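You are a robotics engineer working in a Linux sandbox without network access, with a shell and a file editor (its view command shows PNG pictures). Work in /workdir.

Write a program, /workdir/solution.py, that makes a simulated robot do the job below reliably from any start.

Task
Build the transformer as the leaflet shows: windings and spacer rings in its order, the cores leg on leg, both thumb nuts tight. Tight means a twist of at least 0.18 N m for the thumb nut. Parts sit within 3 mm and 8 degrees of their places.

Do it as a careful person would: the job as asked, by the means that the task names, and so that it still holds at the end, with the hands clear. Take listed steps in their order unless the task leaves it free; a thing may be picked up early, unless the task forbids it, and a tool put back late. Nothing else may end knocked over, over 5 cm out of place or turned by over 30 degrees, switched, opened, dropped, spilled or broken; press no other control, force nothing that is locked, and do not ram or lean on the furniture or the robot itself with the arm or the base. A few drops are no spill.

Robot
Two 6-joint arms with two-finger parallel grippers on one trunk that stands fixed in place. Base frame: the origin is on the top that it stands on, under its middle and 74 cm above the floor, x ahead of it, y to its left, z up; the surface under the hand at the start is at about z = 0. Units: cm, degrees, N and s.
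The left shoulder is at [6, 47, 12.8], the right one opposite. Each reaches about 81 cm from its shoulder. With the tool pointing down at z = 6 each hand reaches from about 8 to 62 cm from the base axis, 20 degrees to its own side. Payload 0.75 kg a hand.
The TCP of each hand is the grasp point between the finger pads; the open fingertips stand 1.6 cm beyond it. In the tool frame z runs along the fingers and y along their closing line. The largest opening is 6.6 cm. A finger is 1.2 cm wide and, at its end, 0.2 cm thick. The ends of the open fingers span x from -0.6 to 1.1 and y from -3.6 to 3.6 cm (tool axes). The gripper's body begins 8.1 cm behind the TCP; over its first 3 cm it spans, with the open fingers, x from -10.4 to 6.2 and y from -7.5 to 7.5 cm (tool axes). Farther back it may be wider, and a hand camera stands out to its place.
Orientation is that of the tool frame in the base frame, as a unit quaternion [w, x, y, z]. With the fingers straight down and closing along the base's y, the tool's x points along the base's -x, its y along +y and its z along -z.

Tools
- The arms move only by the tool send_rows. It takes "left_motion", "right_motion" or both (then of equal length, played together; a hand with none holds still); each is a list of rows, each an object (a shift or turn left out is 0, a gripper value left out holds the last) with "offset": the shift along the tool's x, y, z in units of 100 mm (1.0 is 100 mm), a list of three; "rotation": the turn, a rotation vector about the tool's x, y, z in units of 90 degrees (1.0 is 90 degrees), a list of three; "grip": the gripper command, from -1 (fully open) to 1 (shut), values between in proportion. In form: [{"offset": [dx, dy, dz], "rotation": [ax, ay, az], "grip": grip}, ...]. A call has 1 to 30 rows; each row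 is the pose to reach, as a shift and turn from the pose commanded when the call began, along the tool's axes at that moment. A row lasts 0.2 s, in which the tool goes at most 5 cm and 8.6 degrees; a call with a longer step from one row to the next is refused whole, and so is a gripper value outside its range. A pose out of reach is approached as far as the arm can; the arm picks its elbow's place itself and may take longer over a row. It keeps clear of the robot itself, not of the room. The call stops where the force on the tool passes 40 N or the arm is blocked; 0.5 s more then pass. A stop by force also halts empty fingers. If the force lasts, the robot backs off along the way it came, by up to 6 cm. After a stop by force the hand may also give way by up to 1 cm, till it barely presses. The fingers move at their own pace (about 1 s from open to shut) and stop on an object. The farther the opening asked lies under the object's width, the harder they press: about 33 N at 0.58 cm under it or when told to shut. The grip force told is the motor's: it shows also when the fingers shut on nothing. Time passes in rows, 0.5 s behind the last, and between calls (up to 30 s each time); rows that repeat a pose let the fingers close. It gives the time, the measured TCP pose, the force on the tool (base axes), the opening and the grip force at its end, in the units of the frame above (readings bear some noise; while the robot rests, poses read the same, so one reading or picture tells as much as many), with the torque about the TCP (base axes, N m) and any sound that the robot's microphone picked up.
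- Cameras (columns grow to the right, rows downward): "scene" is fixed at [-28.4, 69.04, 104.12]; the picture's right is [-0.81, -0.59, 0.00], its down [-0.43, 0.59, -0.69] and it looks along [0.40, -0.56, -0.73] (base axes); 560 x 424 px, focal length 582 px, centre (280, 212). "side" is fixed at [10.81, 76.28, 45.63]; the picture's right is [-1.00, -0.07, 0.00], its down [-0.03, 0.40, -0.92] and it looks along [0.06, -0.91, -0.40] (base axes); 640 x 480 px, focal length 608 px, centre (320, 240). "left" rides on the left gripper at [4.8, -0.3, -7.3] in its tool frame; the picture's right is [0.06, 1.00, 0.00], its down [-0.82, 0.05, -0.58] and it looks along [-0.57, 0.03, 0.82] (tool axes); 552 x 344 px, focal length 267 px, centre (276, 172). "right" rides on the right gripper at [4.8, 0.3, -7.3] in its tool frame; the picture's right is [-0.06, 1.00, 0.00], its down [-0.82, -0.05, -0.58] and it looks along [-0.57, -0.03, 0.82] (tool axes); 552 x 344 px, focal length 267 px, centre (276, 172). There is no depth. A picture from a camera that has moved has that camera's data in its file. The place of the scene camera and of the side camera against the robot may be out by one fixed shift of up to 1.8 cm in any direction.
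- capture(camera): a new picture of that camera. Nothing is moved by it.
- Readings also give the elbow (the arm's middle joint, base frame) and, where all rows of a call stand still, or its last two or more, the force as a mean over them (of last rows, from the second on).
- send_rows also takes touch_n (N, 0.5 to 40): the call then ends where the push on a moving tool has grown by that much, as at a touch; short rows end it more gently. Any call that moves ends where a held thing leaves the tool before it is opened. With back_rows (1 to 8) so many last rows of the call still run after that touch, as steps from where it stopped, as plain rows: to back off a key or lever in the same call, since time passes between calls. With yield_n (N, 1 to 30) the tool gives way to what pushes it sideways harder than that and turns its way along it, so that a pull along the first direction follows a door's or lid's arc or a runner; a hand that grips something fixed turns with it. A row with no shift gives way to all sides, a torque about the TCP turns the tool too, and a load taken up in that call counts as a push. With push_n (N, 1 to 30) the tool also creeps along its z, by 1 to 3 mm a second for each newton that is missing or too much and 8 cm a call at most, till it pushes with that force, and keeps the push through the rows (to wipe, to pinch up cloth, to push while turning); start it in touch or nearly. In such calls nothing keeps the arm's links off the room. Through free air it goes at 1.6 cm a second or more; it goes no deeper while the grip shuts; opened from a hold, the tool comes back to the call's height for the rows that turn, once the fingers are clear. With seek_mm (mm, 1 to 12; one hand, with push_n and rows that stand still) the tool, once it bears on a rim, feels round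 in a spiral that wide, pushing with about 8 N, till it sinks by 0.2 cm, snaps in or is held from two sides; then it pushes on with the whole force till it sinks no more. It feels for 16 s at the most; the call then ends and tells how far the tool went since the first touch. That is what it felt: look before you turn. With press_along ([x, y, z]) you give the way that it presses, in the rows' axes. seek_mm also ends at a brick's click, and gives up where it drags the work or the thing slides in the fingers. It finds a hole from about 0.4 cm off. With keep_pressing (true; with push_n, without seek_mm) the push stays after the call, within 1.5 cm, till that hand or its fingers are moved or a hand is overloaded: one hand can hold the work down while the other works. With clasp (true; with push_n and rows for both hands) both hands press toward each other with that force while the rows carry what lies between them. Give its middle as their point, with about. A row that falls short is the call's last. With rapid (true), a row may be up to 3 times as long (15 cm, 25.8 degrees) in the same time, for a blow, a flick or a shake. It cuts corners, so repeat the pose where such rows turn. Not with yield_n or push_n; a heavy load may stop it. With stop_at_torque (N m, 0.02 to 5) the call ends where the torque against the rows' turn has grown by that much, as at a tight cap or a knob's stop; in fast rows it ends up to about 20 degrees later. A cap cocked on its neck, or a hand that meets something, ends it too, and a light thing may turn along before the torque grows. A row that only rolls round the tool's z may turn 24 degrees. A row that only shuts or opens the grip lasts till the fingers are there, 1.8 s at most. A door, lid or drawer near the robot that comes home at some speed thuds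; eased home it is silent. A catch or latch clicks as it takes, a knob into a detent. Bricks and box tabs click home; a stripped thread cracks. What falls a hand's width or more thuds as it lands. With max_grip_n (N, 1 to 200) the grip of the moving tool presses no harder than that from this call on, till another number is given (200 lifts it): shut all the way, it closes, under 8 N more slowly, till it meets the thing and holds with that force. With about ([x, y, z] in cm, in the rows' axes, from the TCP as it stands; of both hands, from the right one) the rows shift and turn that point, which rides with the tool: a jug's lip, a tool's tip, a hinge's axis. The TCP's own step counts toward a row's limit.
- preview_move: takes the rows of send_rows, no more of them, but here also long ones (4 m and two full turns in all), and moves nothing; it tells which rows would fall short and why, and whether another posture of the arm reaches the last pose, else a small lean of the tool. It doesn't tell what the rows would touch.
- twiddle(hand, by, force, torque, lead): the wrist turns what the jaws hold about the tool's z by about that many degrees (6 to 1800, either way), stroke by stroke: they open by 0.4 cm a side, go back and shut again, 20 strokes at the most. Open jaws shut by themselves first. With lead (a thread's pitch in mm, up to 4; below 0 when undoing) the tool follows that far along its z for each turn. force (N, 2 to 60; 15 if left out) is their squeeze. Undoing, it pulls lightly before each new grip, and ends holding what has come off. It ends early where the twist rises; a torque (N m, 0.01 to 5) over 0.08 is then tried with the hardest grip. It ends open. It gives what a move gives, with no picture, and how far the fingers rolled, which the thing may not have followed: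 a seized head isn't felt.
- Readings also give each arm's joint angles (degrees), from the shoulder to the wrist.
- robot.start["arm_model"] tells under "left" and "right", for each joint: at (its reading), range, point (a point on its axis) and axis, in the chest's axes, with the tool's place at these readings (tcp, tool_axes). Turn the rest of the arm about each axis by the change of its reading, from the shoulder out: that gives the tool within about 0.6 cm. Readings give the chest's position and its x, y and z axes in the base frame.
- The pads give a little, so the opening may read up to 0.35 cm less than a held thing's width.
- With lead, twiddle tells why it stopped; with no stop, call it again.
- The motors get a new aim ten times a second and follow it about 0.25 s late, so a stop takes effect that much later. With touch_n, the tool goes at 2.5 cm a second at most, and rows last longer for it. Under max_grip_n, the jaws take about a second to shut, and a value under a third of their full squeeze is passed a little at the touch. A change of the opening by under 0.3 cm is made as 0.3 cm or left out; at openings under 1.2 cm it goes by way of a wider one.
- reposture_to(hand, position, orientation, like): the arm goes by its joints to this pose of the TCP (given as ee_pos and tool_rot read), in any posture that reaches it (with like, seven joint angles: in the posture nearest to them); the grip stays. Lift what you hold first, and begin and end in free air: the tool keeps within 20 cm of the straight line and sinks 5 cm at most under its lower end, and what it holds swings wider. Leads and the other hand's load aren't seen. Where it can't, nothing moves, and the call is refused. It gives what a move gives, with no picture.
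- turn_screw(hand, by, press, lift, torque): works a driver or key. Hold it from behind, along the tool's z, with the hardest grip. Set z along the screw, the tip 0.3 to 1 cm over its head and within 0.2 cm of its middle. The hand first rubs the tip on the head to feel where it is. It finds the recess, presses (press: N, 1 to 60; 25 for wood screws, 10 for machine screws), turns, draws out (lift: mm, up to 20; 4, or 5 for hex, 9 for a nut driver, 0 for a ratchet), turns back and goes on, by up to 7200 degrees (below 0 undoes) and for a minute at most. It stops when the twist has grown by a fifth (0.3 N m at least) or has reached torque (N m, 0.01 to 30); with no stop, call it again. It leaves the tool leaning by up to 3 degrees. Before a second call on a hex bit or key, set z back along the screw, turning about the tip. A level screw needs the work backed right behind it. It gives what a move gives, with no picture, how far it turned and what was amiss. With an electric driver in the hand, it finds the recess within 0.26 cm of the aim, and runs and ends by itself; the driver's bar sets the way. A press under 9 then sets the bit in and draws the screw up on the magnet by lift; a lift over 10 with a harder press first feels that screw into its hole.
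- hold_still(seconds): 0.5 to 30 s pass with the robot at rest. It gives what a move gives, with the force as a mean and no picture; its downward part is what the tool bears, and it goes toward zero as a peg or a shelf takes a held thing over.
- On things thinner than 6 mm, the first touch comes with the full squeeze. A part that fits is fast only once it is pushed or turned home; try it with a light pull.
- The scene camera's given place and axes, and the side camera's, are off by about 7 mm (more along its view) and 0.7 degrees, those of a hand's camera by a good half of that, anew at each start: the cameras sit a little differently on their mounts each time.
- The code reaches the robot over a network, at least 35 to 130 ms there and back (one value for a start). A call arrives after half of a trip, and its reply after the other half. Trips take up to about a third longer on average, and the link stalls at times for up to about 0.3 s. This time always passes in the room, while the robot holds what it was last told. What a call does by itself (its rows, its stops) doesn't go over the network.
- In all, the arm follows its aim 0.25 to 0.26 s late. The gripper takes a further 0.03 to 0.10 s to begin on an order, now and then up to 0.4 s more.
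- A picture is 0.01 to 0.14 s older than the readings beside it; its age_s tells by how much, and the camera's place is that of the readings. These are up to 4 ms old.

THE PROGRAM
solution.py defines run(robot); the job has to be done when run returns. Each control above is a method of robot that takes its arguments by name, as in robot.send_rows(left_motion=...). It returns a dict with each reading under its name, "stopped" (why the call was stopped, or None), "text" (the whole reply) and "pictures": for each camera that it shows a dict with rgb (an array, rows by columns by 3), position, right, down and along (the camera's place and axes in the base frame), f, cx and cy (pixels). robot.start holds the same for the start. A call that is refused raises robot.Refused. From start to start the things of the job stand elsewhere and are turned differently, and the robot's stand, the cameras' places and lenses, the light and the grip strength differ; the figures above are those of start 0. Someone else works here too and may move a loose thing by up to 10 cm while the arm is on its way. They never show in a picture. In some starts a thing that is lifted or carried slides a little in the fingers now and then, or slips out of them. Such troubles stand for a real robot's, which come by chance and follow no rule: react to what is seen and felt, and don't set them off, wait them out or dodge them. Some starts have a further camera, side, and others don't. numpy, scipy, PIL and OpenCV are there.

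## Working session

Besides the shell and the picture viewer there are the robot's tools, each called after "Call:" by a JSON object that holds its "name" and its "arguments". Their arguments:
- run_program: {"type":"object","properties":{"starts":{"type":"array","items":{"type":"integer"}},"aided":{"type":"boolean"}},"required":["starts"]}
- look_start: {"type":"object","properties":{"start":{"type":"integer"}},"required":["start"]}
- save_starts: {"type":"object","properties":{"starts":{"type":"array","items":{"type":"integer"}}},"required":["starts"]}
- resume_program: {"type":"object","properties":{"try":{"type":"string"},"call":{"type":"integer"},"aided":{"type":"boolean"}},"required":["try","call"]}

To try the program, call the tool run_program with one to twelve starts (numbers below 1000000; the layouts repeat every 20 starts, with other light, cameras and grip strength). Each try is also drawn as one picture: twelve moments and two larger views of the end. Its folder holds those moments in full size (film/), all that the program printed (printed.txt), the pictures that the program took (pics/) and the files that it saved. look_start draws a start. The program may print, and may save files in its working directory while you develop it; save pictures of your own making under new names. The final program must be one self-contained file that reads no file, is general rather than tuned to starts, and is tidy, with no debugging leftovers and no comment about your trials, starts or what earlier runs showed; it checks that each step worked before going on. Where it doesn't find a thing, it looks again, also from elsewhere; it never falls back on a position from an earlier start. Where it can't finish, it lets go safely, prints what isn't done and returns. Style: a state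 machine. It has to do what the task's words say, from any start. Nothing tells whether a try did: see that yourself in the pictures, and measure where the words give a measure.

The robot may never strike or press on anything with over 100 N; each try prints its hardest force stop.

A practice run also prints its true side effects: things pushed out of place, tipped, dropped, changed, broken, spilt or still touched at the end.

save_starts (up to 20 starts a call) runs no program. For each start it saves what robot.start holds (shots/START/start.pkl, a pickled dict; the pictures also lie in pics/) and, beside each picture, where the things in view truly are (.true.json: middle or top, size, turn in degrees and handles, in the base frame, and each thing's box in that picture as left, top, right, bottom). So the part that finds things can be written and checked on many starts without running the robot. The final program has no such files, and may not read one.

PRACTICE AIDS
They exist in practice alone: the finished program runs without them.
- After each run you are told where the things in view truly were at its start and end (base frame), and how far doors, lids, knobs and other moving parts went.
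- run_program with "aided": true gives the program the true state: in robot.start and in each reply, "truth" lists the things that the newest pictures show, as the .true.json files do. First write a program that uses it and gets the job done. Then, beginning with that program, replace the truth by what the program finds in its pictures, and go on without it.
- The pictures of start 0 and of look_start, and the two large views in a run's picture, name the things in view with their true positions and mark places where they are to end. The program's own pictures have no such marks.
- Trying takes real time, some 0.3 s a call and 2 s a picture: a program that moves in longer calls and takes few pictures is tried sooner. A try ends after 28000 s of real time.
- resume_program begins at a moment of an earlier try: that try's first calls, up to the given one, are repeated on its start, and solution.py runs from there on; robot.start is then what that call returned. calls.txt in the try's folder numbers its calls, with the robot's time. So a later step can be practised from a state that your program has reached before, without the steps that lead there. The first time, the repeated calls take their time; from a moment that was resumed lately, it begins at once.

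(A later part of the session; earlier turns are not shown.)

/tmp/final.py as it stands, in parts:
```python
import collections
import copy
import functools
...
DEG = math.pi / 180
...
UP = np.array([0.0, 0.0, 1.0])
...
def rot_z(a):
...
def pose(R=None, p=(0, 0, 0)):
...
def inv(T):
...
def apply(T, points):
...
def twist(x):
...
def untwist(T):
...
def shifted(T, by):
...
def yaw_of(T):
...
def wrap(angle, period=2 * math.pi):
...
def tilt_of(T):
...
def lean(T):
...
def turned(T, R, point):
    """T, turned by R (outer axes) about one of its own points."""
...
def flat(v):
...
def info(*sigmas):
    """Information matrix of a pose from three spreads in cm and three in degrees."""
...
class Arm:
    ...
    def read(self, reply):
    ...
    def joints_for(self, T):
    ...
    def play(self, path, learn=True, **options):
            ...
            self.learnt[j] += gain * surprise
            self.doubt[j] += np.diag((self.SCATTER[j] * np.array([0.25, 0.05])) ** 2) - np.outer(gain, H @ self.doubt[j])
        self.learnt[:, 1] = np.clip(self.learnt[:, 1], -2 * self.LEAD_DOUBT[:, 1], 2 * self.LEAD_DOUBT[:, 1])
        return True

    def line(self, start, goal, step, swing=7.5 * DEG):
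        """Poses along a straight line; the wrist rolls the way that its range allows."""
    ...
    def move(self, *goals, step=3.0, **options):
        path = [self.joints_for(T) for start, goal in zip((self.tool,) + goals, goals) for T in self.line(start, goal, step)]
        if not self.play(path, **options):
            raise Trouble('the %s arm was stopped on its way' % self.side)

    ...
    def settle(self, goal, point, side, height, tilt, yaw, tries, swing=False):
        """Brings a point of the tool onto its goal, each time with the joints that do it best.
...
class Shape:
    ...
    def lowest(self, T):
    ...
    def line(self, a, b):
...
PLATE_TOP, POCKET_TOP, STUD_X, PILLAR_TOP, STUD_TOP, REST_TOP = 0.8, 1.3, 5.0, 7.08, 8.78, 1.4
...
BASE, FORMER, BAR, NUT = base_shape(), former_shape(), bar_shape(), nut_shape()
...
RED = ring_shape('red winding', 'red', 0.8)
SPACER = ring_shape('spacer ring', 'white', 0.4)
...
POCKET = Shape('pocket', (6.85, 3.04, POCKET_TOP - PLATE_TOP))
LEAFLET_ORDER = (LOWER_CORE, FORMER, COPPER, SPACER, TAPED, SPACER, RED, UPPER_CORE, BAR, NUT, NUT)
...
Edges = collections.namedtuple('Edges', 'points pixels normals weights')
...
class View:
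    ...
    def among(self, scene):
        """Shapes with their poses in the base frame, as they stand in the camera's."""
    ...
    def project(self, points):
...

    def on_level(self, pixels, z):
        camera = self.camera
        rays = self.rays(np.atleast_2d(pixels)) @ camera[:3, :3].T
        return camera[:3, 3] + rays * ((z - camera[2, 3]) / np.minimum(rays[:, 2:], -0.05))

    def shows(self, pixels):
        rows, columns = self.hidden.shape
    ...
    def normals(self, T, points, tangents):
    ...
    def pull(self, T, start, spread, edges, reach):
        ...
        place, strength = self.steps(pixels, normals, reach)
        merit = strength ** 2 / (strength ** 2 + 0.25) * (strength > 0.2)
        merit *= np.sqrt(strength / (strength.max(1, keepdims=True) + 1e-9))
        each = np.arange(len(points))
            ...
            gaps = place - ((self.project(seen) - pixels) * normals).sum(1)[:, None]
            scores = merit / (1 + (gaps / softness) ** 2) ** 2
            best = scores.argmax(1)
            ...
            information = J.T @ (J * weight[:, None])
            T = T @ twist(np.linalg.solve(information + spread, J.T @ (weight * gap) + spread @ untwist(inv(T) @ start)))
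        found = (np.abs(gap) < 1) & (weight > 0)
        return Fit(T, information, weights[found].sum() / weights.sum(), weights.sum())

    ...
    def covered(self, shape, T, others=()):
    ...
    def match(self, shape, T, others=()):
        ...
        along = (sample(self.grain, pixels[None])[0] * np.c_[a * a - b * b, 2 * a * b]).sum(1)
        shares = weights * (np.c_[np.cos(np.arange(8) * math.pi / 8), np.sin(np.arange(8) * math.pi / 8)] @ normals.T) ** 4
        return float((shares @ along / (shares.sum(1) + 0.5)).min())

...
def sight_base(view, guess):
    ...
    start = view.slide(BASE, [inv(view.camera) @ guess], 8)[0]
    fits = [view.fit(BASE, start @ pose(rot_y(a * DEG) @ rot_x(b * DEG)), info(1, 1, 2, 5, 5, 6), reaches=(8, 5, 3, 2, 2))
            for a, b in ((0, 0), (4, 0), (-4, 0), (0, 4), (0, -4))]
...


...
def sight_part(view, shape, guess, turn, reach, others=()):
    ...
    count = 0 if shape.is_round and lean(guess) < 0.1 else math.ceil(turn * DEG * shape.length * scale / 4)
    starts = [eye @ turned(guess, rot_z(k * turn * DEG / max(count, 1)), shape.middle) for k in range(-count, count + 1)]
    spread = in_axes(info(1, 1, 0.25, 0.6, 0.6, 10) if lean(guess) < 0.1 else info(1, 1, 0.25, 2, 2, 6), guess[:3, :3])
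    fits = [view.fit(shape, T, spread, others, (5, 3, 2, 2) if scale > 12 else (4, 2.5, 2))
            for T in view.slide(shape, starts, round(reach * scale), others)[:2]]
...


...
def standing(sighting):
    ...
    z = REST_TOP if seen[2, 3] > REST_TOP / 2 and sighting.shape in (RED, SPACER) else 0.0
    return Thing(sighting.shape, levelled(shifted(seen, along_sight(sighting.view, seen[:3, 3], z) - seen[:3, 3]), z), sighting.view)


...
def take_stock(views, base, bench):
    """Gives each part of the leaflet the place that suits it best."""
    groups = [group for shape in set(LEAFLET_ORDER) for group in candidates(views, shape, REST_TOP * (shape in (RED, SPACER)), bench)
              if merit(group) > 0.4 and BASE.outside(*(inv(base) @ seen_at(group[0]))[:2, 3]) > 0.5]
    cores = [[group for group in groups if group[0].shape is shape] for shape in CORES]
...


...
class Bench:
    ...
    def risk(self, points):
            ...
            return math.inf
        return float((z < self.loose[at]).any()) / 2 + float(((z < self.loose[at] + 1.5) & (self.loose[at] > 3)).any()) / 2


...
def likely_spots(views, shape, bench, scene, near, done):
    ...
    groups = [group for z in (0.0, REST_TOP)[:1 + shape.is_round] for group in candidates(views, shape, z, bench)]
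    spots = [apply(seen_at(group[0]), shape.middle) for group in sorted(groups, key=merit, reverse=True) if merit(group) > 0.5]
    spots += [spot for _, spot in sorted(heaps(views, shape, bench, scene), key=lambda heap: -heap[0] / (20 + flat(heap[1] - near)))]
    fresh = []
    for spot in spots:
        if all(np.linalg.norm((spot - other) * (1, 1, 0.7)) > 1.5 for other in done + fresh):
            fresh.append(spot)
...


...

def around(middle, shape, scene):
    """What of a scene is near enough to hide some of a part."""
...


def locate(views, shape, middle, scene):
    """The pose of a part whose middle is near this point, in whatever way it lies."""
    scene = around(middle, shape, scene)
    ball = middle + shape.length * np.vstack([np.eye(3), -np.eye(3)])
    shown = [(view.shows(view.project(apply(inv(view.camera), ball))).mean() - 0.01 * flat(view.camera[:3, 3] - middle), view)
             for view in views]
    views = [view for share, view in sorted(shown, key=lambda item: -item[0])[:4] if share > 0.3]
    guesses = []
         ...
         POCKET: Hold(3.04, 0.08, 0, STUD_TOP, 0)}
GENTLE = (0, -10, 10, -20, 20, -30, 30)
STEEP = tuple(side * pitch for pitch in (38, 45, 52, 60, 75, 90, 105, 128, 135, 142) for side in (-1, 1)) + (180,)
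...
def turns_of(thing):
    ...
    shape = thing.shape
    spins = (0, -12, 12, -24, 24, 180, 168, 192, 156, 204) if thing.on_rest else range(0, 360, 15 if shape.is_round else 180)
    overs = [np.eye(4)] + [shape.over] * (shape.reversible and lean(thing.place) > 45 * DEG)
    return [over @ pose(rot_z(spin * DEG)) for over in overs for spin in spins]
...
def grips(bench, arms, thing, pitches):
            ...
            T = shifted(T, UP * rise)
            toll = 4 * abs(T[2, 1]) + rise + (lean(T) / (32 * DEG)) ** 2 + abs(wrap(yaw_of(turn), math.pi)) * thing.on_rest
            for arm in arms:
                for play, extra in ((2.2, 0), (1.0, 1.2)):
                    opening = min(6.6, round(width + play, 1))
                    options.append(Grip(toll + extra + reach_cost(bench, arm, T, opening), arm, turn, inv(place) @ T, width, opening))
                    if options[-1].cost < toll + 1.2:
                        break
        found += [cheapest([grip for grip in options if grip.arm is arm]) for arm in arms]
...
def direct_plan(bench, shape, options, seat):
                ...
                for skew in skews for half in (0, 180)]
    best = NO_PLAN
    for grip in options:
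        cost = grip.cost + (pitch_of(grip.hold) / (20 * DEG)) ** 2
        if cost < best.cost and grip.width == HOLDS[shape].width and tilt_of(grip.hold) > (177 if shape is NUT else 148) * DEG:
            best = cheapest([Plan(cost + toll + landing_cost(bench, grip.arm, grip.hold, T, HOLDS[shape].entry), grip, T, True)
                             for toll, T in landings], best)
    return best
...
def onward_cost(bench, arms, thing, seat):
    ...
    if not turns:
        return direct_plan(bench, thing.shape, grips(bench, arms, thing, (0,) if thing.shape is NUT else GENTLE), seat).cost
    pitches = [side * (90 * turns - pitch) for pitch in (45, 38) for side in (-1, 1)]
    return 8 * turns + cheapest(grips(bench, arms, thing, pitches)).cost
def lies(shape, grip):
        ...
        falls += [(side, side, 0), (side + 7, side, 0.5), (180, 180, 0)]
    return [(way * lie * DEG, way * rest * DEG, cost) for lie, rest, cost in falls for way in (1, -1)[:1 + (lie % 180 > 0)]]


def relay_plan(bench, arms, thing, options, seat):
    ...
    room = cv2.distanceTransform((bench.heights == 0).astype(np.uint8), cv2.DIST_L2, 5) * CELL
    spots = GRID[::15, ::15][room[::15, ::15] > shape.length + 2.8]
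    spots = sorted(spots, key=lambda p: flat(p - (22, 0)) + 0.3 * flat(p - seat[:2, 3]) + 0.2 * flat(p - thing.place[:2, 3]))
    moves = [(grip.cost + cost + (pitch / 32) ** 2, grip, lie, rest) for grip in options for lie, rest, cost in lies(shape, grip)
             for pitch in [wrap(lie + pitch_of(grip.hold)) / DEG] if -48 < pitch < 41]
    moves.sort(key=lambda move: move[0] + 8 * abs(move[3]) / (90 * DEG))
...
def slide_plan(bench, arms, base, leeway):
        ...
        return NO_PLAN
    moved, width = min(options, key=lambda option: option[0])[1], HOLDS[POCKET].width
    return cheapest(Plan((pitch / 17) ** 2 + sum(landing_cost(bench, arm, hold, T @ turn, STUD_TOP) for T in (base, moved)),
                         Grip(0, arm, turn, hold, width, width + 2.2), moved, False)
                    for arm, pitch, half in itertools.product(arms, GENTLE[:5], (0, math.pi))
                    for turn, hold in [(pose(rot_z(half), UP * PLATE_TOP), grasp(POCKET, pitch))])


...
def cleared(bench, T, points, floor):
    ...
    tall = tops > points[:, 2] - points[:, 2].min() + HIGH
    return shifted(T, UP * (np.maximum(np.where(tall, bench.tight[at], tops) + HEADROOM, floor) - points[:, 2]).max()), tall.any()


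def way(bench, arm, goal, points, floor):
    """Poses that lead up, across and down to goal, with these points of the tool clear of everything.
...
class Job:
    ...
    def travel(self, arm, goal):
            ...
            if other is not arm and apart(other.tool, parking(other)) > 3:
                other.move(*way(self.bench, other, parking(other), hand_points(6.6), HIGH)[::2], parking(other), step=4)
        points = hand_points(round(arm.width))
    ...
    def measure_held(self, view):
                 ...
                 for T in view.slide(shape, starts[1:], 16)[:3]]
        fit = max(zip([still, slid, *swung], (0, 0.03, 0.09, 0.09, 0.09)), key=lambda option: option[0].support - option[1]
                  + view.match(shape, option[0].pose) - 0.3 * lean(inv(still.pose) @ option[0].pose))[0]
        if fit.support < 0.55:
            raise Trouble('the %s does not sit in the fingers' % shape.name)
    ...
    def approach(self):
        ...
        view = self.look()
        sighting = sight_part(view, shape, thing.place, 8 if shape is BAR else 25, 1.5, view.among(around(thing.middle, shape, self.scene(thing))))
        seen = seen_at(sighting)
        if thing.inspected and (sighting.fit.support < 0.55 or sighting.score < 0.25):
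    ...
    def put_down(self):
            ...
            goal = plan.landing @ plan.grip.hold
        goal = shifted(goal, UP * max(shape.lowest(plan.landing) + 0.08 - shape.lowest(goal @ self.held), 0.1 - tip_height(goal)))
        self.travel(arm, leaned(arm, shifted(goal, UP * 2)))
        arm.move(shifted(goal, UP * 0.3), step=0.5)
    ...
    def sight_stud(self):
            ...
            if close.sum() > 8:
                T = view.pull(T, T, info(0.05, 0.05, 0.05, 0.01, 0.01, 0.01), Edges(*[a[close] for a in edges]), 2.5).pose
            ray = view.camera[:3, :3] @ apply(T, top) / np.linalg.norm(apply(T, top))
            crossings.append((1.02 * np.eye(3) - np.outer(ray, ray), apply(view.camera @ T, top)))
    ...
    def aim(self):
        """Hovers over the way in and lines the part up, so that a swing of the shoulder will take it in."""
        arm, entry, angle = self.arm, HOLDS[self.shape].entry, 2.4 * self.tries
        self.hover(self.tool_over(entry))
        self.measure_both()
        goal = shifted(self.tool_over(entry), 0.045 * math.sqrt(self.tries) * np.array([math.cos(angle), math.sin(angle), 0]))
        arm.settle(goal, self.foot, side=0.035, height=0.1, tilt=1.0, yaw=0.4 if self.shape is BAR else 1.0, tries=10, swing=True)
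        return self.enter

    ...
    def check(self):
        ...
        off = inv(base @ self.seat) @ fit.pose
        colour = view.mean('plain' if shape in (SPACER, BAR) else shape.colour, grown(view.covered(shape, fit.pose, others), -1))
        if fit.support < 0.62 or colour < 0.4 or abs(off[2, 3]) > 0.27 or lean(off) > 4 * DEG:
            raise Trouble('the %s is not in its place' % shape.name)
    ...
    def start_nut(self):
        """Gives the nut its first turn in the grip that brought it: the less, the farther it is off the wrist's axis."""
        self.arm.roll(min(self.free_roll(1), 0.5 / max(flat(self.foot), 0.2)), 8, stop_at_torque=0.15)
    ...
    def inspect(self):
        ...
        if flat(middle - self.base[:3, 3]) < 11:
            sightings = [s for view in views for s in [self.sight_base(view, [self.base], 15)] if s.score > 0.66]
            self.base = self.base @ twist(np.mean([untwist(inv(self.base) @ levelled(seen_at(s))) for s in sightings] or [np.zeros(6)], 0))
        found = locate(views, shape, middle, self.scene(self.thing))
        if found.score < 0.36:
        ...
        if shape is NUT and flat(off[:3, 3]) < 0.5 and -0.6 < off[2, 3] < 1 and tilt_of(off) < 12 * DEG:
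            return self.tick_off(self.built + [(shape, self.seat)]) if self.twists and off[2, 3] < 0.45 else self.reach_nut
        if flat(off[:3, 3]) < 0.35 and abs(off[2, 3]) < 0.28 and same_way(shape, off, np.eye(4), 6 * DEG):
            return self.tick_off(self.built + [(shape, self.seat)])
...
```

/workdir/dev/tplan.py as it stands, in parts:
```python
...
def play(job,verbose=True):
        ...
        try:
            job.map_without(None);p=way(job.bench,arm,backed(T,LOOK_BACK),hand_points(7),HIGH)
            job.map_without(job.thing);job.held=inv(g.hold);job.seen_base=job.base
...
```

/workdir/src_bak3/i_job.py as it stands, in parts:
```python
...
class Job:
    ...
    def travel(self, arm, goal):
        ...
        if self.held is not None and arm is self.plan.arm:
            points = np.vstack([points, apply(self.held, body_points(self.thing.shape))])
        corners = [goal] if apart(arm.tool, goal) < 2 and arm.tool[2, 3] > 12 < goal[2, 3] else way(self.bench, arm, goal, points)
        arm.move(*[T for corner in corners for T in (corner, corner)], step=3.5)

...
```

View /tmp/a.png

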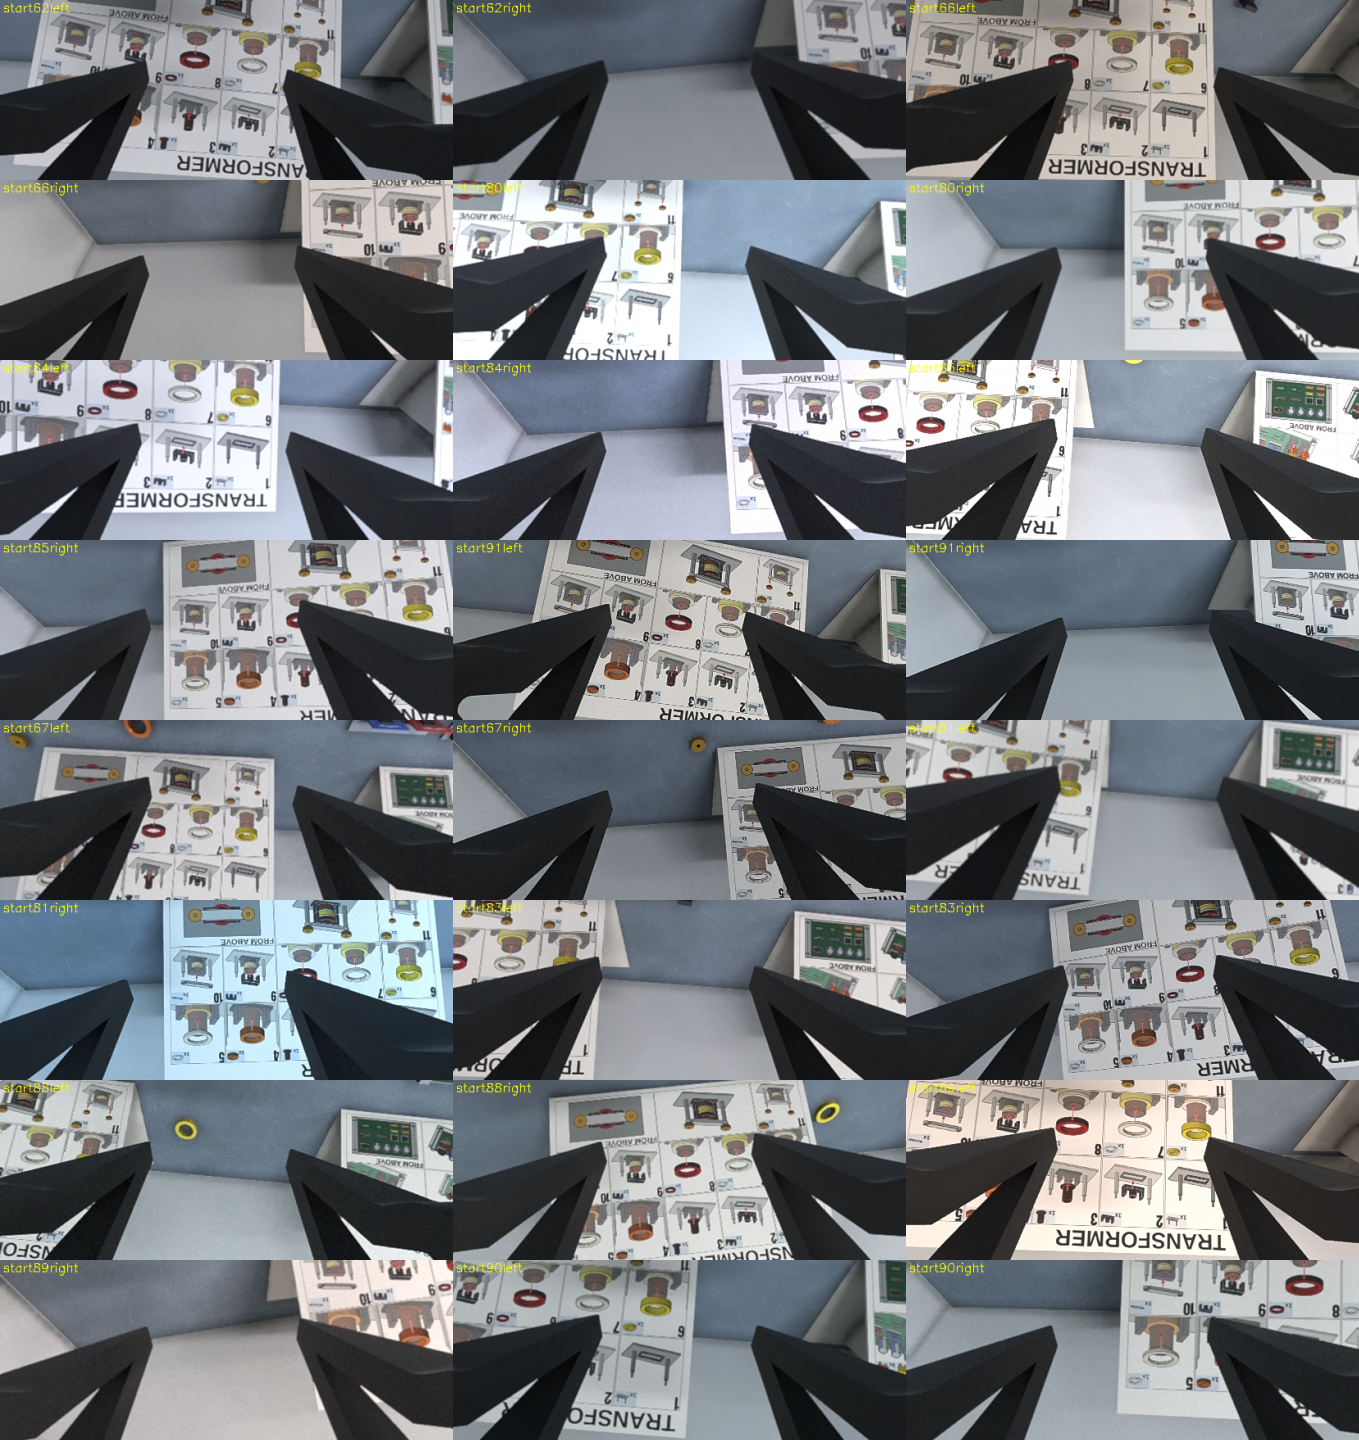

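```bash
cd /workdir && export OMP_NUM_THREADS=1 && cat > /tmp/ed.py <<'EOF'
def sub(f,a,b):
    f='/workdir/src/'+f
    s=open(f).read();assert s.count(a)==1,(f,a,s.count(a));open(f,'w').write(s.replace(a,b))
EOF
python3 - <<'EOF'
exec(open('/tmp/ed.py').read())
sub('a_geom.py','import collections\n','''"""Builds the transformer of the leaflet.

The hand cameras survey the bench and calibrate both arms on the base. A state machine (Job)
then takes each part in the leaflet's order, lines it up by sight and touch, seats it and
checks it, and at last runs the thumb nuts down and tightens them. A part that slips or is
moved is looked for, stood upright if need be, and taken again.
"""
import collections
''')
sub('b_arm.py','''            self.doubt[j] += np.diag((self.SCATTER[j] * np.array([0.25, 0.05])) ** 2) - np.outer(gain, H @ self.doubt[j])
''','''            self.doubt[j] -= np.outer(gain, H @ self.doubt[j])
            self.doubt[j] += np.diag((self.SCATTER[j] * np.array([0.25, 0.05])) ** 2)
''')
sub('b_arm.py','''        path = [self.joints_for(T) for start, goal in zip((self.tool,) + goals, goals) for T in self.line(start, goal, step)]
''','''        path = [self.joints_for(T) for start, goal in zip((self.tool,) + goals, goals)
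                for T in self.line(start, goal, step)]
''')
sub('d_eye.py','''            T = T @ twist(np.linalg.solve(information + spread, J.T @ (weight * gap) + spread @ untwist(inv(T) @ start)))
''','''            urge = J.T @ (weight * gap) + spread @ untwist(inv(T) @ start)
            T = T @ twist(np.linalg.solve(information + spread, urge))
''')
sub('d_eye.py','''        shares = weights * (np.c_[np.cos(np.arange(8) * math.pi / 8), np.sin(np.arange(8) * math.pi / 8)] @ normals.T) ** 4
''','''        angles = np.arange(8) * math.pi / 8
        shares = weights * (np.c_[np.cos(angles), np.sin(angles)] @ normals.T) ** 4
''')
sub('d_eye.py','''    def on_level(self, pixels, z):
        camera = self.camera
        rays = self.rays(np.atleast_2d(pixels)) @ camera[:3, :3].T
        return camera[:3, 3] + rays * ((z - camera[2, 3]) / np.minimum(rays[:, 2:], -0.05))

''','')
sub('d_eye.py','''        merit = strength ** 2 / (strength ** 2 + 0.25) * (strength > 0.2)
        merit *= ''','''        worth = strength ** 2 / (strength ** 2 + 0.25) * (strength > 0.2)
        worth *= ''')
sub('d_eye.py','scores = merit /','scores = worth /')
sub('f_find.py','info(1, 1, 2, 5, 5, 6), reaches=(8, 5, 3, 2, 2))','info(1, 1, 2, 5, 5, 6), (), (8, 5, 3, 2, 2))')
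sub('f_find.py','''    starts = [eye @ turned(guess, rot_z(k * turn * DEG / max(count, 1)), shape.middle) for k in range(-count, count + 1)]
''','''    starts = [eye @ turned(guess, rot_z(k * turn * DEG / max(count, 1)), shape.middle)
              for k in range(-count, count + 1)]
''')
sub('g_bench.py','''    return Thing(sighting.shape, levelled(shifted(seen, along_sight(sighting.view, seen[:3, 3], z) - seen[:3, 3]), z), sighting.view)
''','''    place = pose(rot_z(yaw_of(seen)), along_sight(sighting.view, seen[:3, 3], z))
    return Thing(sighting.shape, place, sighting.view)
''')
sub('g_bench.py','''    groups = [group for shape in set(LEAFLET_ORDER) for group in candidates(views, shape, REST_TOP * (shape in (RED, SPACER)), bench)
''','''    groups = [group for shape in dict.fromkeys(LEAFLET_ORDER)
              for group in candidates(views, shape, REST_TOP * (shape in (RED, SPACER)), bench)
''')
sub('g_bench.py','''        return float((z < self.loose[at]).any()) / 2 + float(((z < self.loose[at] + 1.5) & (self.loose[at] > 3)).any()) / 2
''','''        tops = self.loose[at]
        return float((z < tops).any()) / 2 + float(((z < tops + 1.5) & (tops > 3)).any()) / 2
''')
sub('g_lost.py','''    spots = [apply(seen_at(group[0]), shape.middle) for group in sorted(groups, key=merit, reverse=True) if merit(group) > 0.5]
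    spots += [spot for _, spot in sorted(heaps(views, shape, bench, scene), key=lambda heap: -heap[0] / (20 + flat(heap[1] - near)))]
''','''    spots = [apply(seen_at(group[0]), shape.middle) for group in sorted(groups, key=merit, reverse=True)
             if merit(group) > 0.5]
    spots += [spot for _, spot in sorted(heaps(views, shape, bench, scene),
                                         key=lambda heap: -heap[0] / (20 + flat(heap[1] - near)))]
''')
sub('g_lost.py','''    shown = [(view.shows(view.project(apply(inv(view.camera), ball))).mean() - 0.01 * flat(view.camera[:3, 3] - middle), view)
             for view in views]
''','''    shown = [(view.shows(view.project(apply(inv(view.camera), ball))).mean()
              - 0.01 * flat(view.camera[:3, 3] - middle), view) for view in views]
''')
sub('g_lost.py','def around(middle','def neighbours(middle')
sub('g_lost.py','scene = around(middle','scene = neighbours(middle')
sub('h_plan.py','''    spins = (0, -12, 12, -24, 24, 180, 168, 192, 156, 204) if thing.on_rest else range(0, 360, 15 if shape.is_round else 180)
''','''    spins = ALONG_RIBS if thing.on_rest else range(0, 360, 15 if shape.is_round else 180)
''')
sub('h_plan.py','''GENTLE = (''','''ALONG_RIBS = (0, -12, 12, -24, 24, 180, 168, 192, 156, 204)
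GENTLE = (''')
sub('h_plan.py','''            toll = 4 * abs(T[2, 1]) + rise + (lean(T) / (32 * DEG)) ** 2 + abs(wrap(yaw_of(turn), math.pi)) * thing.on_rest
''','''            toll = 4 * abs(T[2, 1]) + rise + (lean(T) / (32 * DEG)) ** 2
            toll += abs(wrap(yaw_of(turn), math.pi)) * thing.on_rest
''')
sub('h_plan.py','''                    options.append(Grip(toll + extra + reach_cost(bench, arm, T, opening), arm, turn, inv(place) @ T, width, opening))
                    if options[-1].cost < toll + 1.2:
''','''                    cost = toll + extra + reach_cost(bench, arm, T, opening)
                    options.append(Grip(cost, arm, turn, inv(place) @ T, width, opening))
                    if cost < toll + 1.2:
''')
sub('h_plan.py','''    best = NO_PLAN
    for grip in options:
        cost = grip.cost + (pitch_of(grip.hold) / (20 * DEG)) ** 2
        if cost < best.cost and grip.width == HOLDS[shape].width and tilt_of(grip.hold) > (177 if shape is NUT else 148) * DEG:
            best = cheapest([Plan(cost + toll + landing_cost(bench, grip.arm, grip.hold, T, HOLDS[shape].entry), grip, T, True)
''','''    best, entry, least_tilt = NO_PLAN, HOLDS[shape].entry, (177 if shape is NUT else 148) * DEG
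    for grip in options:
        cost = grip.cost + (pitch_of(grip.hold) / (20 * DEG)) ** 2
        if cost < best.cost and grip.width == HOLDS[shape].width and tilt_of(grip.hold) > least_tilt:
            best = cheapest([Plan(cost + toll + landing_cost(bench, grip.arm, grip.hold, T, entry), grip, T, True)
''')
sub('h_plan.py','''        return direct_plan(bench, thing.shape, grips(bench, arms, thing, (0,) if thing.shape is NUT else GENTLE), seat).cost
''','''        options = grips(bench, arms, thing, (0,) if thing.shape is NUT else GENTLE)
        return direct_plan(bench, thing.shape, options, seat).cost
''')
sub('h_plan.py','''    return [(way * lie * DEG, way * rest * DEG, cost) for lie, rest, cost in falls for way in (1, -1)[:1 + (lie % 180 > 0)]]
''','''    return [(way * lie * DEG, way * rest * DEG, cost) for lie, rest, cost in falls
            for way in (1, -1)[:1 + (lie % 180 > 0)]]
''')
sub('h_plan.py','''    spots = GRID[::15, ::15][room[::15, ::15] > shape.length + 2.8]
    spots = sorted(spots, key=lambda p: flat(p - (22, 0)) + 0.3 * flat(p - seat[:2, 3]) + 0.2 * flat(p - thing.place[:2, 3]))
    moves = [(grip.cost + cost + (pitch / 32) ** 2, grip, lie, rest) for grip in options for lie, rest, cost in lies(shape, grip)
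''','''    spots = sorted(GRID[::15, ::15][room[::15, ::15] > shape.length + 2.8],
                   key=lambda p: flat(p - (22, 0)) + 0.3 * flat(p - seat[:2, 3]) + 0.2 * flat(p - thing.place[:2, 3]))
    moves = [(grip.cost + cost + (pitch / 32) ** 2, grip, lie, rest)
             for grip in options for lie, rest, cost in lies(shape, grip)
''')
sub('h_plan.py','''    moved, width = min(options, key=lambda option: option[0])[1], HOLDS[POCKET].width
    return cheapest(Plan((pitch / 17) ** 2 + sum(landing_cost(bench, arm, hold, T @ turn, STUD_TOP) for T in (base, moved)),
                         Grip(0, arm, turn, hold, width, width + 2.2), moved, False)
                    for arm, pitch, half in itertools.product(arms, GENTLE[:5], (0, math.pi))
                    for turn, hold in [(pose(rot_z(half), UP * PLATE_TOP), grasp(POCKET, pitch))])
''','''    moved, width, plans = min(options, key=lambda option: option[0])[1], HOLDS[POCKET].width, []
    for arm, pitch, half in itertools.product(arms, GENTLE[:5], (0, math.pi)):
        turn, hold = pose(rot_z(half), UP * PLATE_TOP), grasp(POCKET, pitch)
        cost = (pitch / 17) ** 2 + sum(landing_cost(bench, arm, hold, T @ turn, STUD_TOP) for T in (base, moved))
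        plans.append(Plan(cost, Grip(0, arm, turn, hold, width, width + 2.2), moved, False))
    return cheapest(plans)
''')
sub('h_plan.py','''    return shifted(T, UP * (np.maximum(np.where(tall, bench.tight[at], tops) + HEADROOM, floor) - points[:, 2]).max()), tall.any()
''','''    needed = np.maximum(np.where(tall, bench.tight[at], tops) + HEADROOM, floor)
    return shifted(T, UP * (needed - points[:, 2]).max()), tall.any()
''')
sub('h_plan.py','def way(bench','def route(bench')
s=open('src/i_job.py').read();s=s.replace('way(self.bench','route(self.bench');open('src/i_job.py','w').write(s)
sub('i_job.py','''                other.move(*route(self.bench, other, parking(other), hand_points(6.6), HIGH)[::2], parking(other), step=4)
''','''                path = route(self.bench, other, parking(other), hand_points(6.6), HIGH)
                other.move(*path[::2], parking(other), step=4)
''')
sub('i_job.py','''            path = route(self.bench, arm, goal, np.vstack([points, apply(self.held, body_points(self.thing.shape))]), LOW)
''','''            points = np.vstack([points, apply(self.held, body_points(self.thing.shape))])
            path = route(self.bench, arm, goal, points, LOW)
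''')
sub('i_job.py','''        fit = max(zip([still, slid, *swung], (0, 0.03, 0.09, 0.09, 0.09)), key=lambda option: option[0].support - option[1]
                  + view.match(shape, option[0].pose) - 0.3 * lean(inv(still.pose) @ option[0].pose))[0]
''','''        fits = [still, slid, *swung]
        fit = fits[np.argmax([fit.support + view.match(shape, fit.pose) - 0.3 * lean(inv(still.pose) @ fit.pose) - doubt
                              for fit, doubt in zip(fits, (0, 0.03, 0.09, 0.09, 0.09))])]
''')
sub('i_job.py','''        sighting = sight_part(view, shape, thing.place, 8 if shape is BAR else 25, 1.5, view.among(around(thing.middle, shape, self.scene(thing))))
''','''        others = view.among(neighbours(thing.middle, shape, self.scene(thing)))
        sighting = sight_part(view, shape, thing.place, 8 if shape is BAR else 25, 1.5, others)
''')
sub('i_job.py','''        goal = shifted(goal, UP * max(shape.lowest(plan.landing) + 0.08 - shape.lowest(goal @ self.held), 0.1 - tip_height(goal)))
''','''        rise = max(shape.lowest(plan.landing) + 0.08 - shape.lowest(goal @ self.held), 0.1 - tip_height(goal))
        goal = shifted(goal, UP * rise)
''')
sub('i_job.py','''                T = view.pull(T, T, info(0.05, 0.05, 0.05, 0.01, 0.01, 0.01), Edges(*[a[close] for a in edges]), 2.5).pose
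''','''                edges = Edges(*[a[close] for a in edges])
                T = view.pull(T, T, info(0.05, 0.05, 0.05, 0.01, 0.01, 0.01), edges, 2.5).pose
''')
sub('i_job.py','''        goal = shifted(self.tool_over(entry), 0.045 * math.sqrt(self.tries) * np.array([math.cos(angle), math.sin(angle), 0]))
        arm.settle(goal, self.foot, side=0.035, height=0.1, tilt=1.0, yaw=0.4 if self.shape is BAR else 1.0, tries=10, swing=True)
''','''        goal = shifted(self.tool_over(entry), rot_z(2.4 * self.tries) @ (0.045 * math.sqrt(self.tries), 0, 0))
        arm.settle(goal, self.foot, side=0.035, height=0.1, tilt=1.0, yaw=yaw, tries=10, swing=True)
''')
sub('i_job.py','''        arm, entry, angle = self.arm, HOLDS[self.shape].entry, 2.4 * self.tries
''','''        arm, entry, yaw = self.arm, HOLDS[self.shape].entry, 0.4 if self.shape is BAR else 1.0
''')
sub('i_job.py','''        colour = view.mean('plain' if shape in (SPACER, BAR) else shape.colour, grown(view.covered(shape, fit.pose, others), -1))
''','''        inside = grown(view.covered(shape, fit.pose, others), -1)
        colour = view.mean('plain' if shape in (SPACER, BAR) else shape.colour, inside)
''')
sub('i_job.py',"Gives the nut its first turn in the grip that brought it: the less, the farther it is off the wrist's axis.","Gives the nut its first turn in the grip that brought it: a short one if it is off the wrist's axis.")
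sub('i_job.py','''            sightings = [s for view in views for s in [self.sight_base(view, [self.base], 15)] if s.score > 0.66]
            self.base = self.base @ twist(np.mean([untwist(inv(self.base) @ levelled(seen_at(s))) for s in sightings] or [np.zeros(6)], 0))
''','''            sightings = [self.sight_base(view, [self.base], 15) for view in views]
            drifts = [untwist(inv(self.base) @ levelled(seen_at(s))) for s in sightings if s.score > 0.66]
            if drifts:
                self.base = self.base @ twist(np.mean(drifts, axis=0))
''')
sub('i_job.py','''            return self.tick_off(self.built + [(shape, self.seat)]) if self.twists and off[2, 3] < 0.45 else self.reach_nut
''','''            tightened = self.twists and off[2, 3] < 0.45
            return self.tick_off(self.built + [(shape, self.seat)]) if tightened else self.reach_nut
''')
EOF
sed -i 's/way(job.bench/route(job.bench/g' dev/tplan.py
python3 build.py final && cp solution.py /tmp/final.py && python3 build.py && python3 dev/lint.py /tmp/final.py; awk 'length>120 {print FILENAME":"FNR": "$0}' src/[a-i]*.py | grep -v '#DEV'; python3 /tmp/t4.py new > /tmp/new2.txt;  diff <(sed 's/ [0-9.]*s / /g' /tmp/new.txt) <(sed 's/ [0-9.]*s / /g' /tmp/new2.txt) | head
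```

```text
2426 lines
2542 lines
unused globals ['run']
unused attrs set()
long lines 1 128
blank runs []
src/h_plan.py:290:     hubs = [hand_pose((x, side * y, 0), yaw) for x, y in ((24, 20), (28, 30), (22, 8)) for yaw in (yaw_of(start), yaw_of(goal))]
```

```bash
cd /workdir && python3 - <<'EOF'
exec(open('/tmp/ed.py').read())
sub('h_plan.py','''((24, 20), (28, 30), (22, 8)) for yaw in''','''((24, 20), (28, 30), (22, 8))
            for yaw in''')
EOF
python3 build.py; cat runs/03[012]*/log.txt | grep '^   ?' | sed 's/[0-9.]\+/N/g' | sort | uniq -c | sort -rn | cut -c1-220 | head -20
rm -rf runs/02[2-9]*/n runs/02[2-9]*/s runs/031*/n runs/031*/s; rm -f runs/*/s/[0-9][0-9].pkl; du -sh runs; df -h /workdir | tail -1
```

```text
2543 lines
    338    ? ['stops so far: N, the hardest at N N']
3.3G	runs
/dev/vda        252G  4.9G   77G   6% /
```

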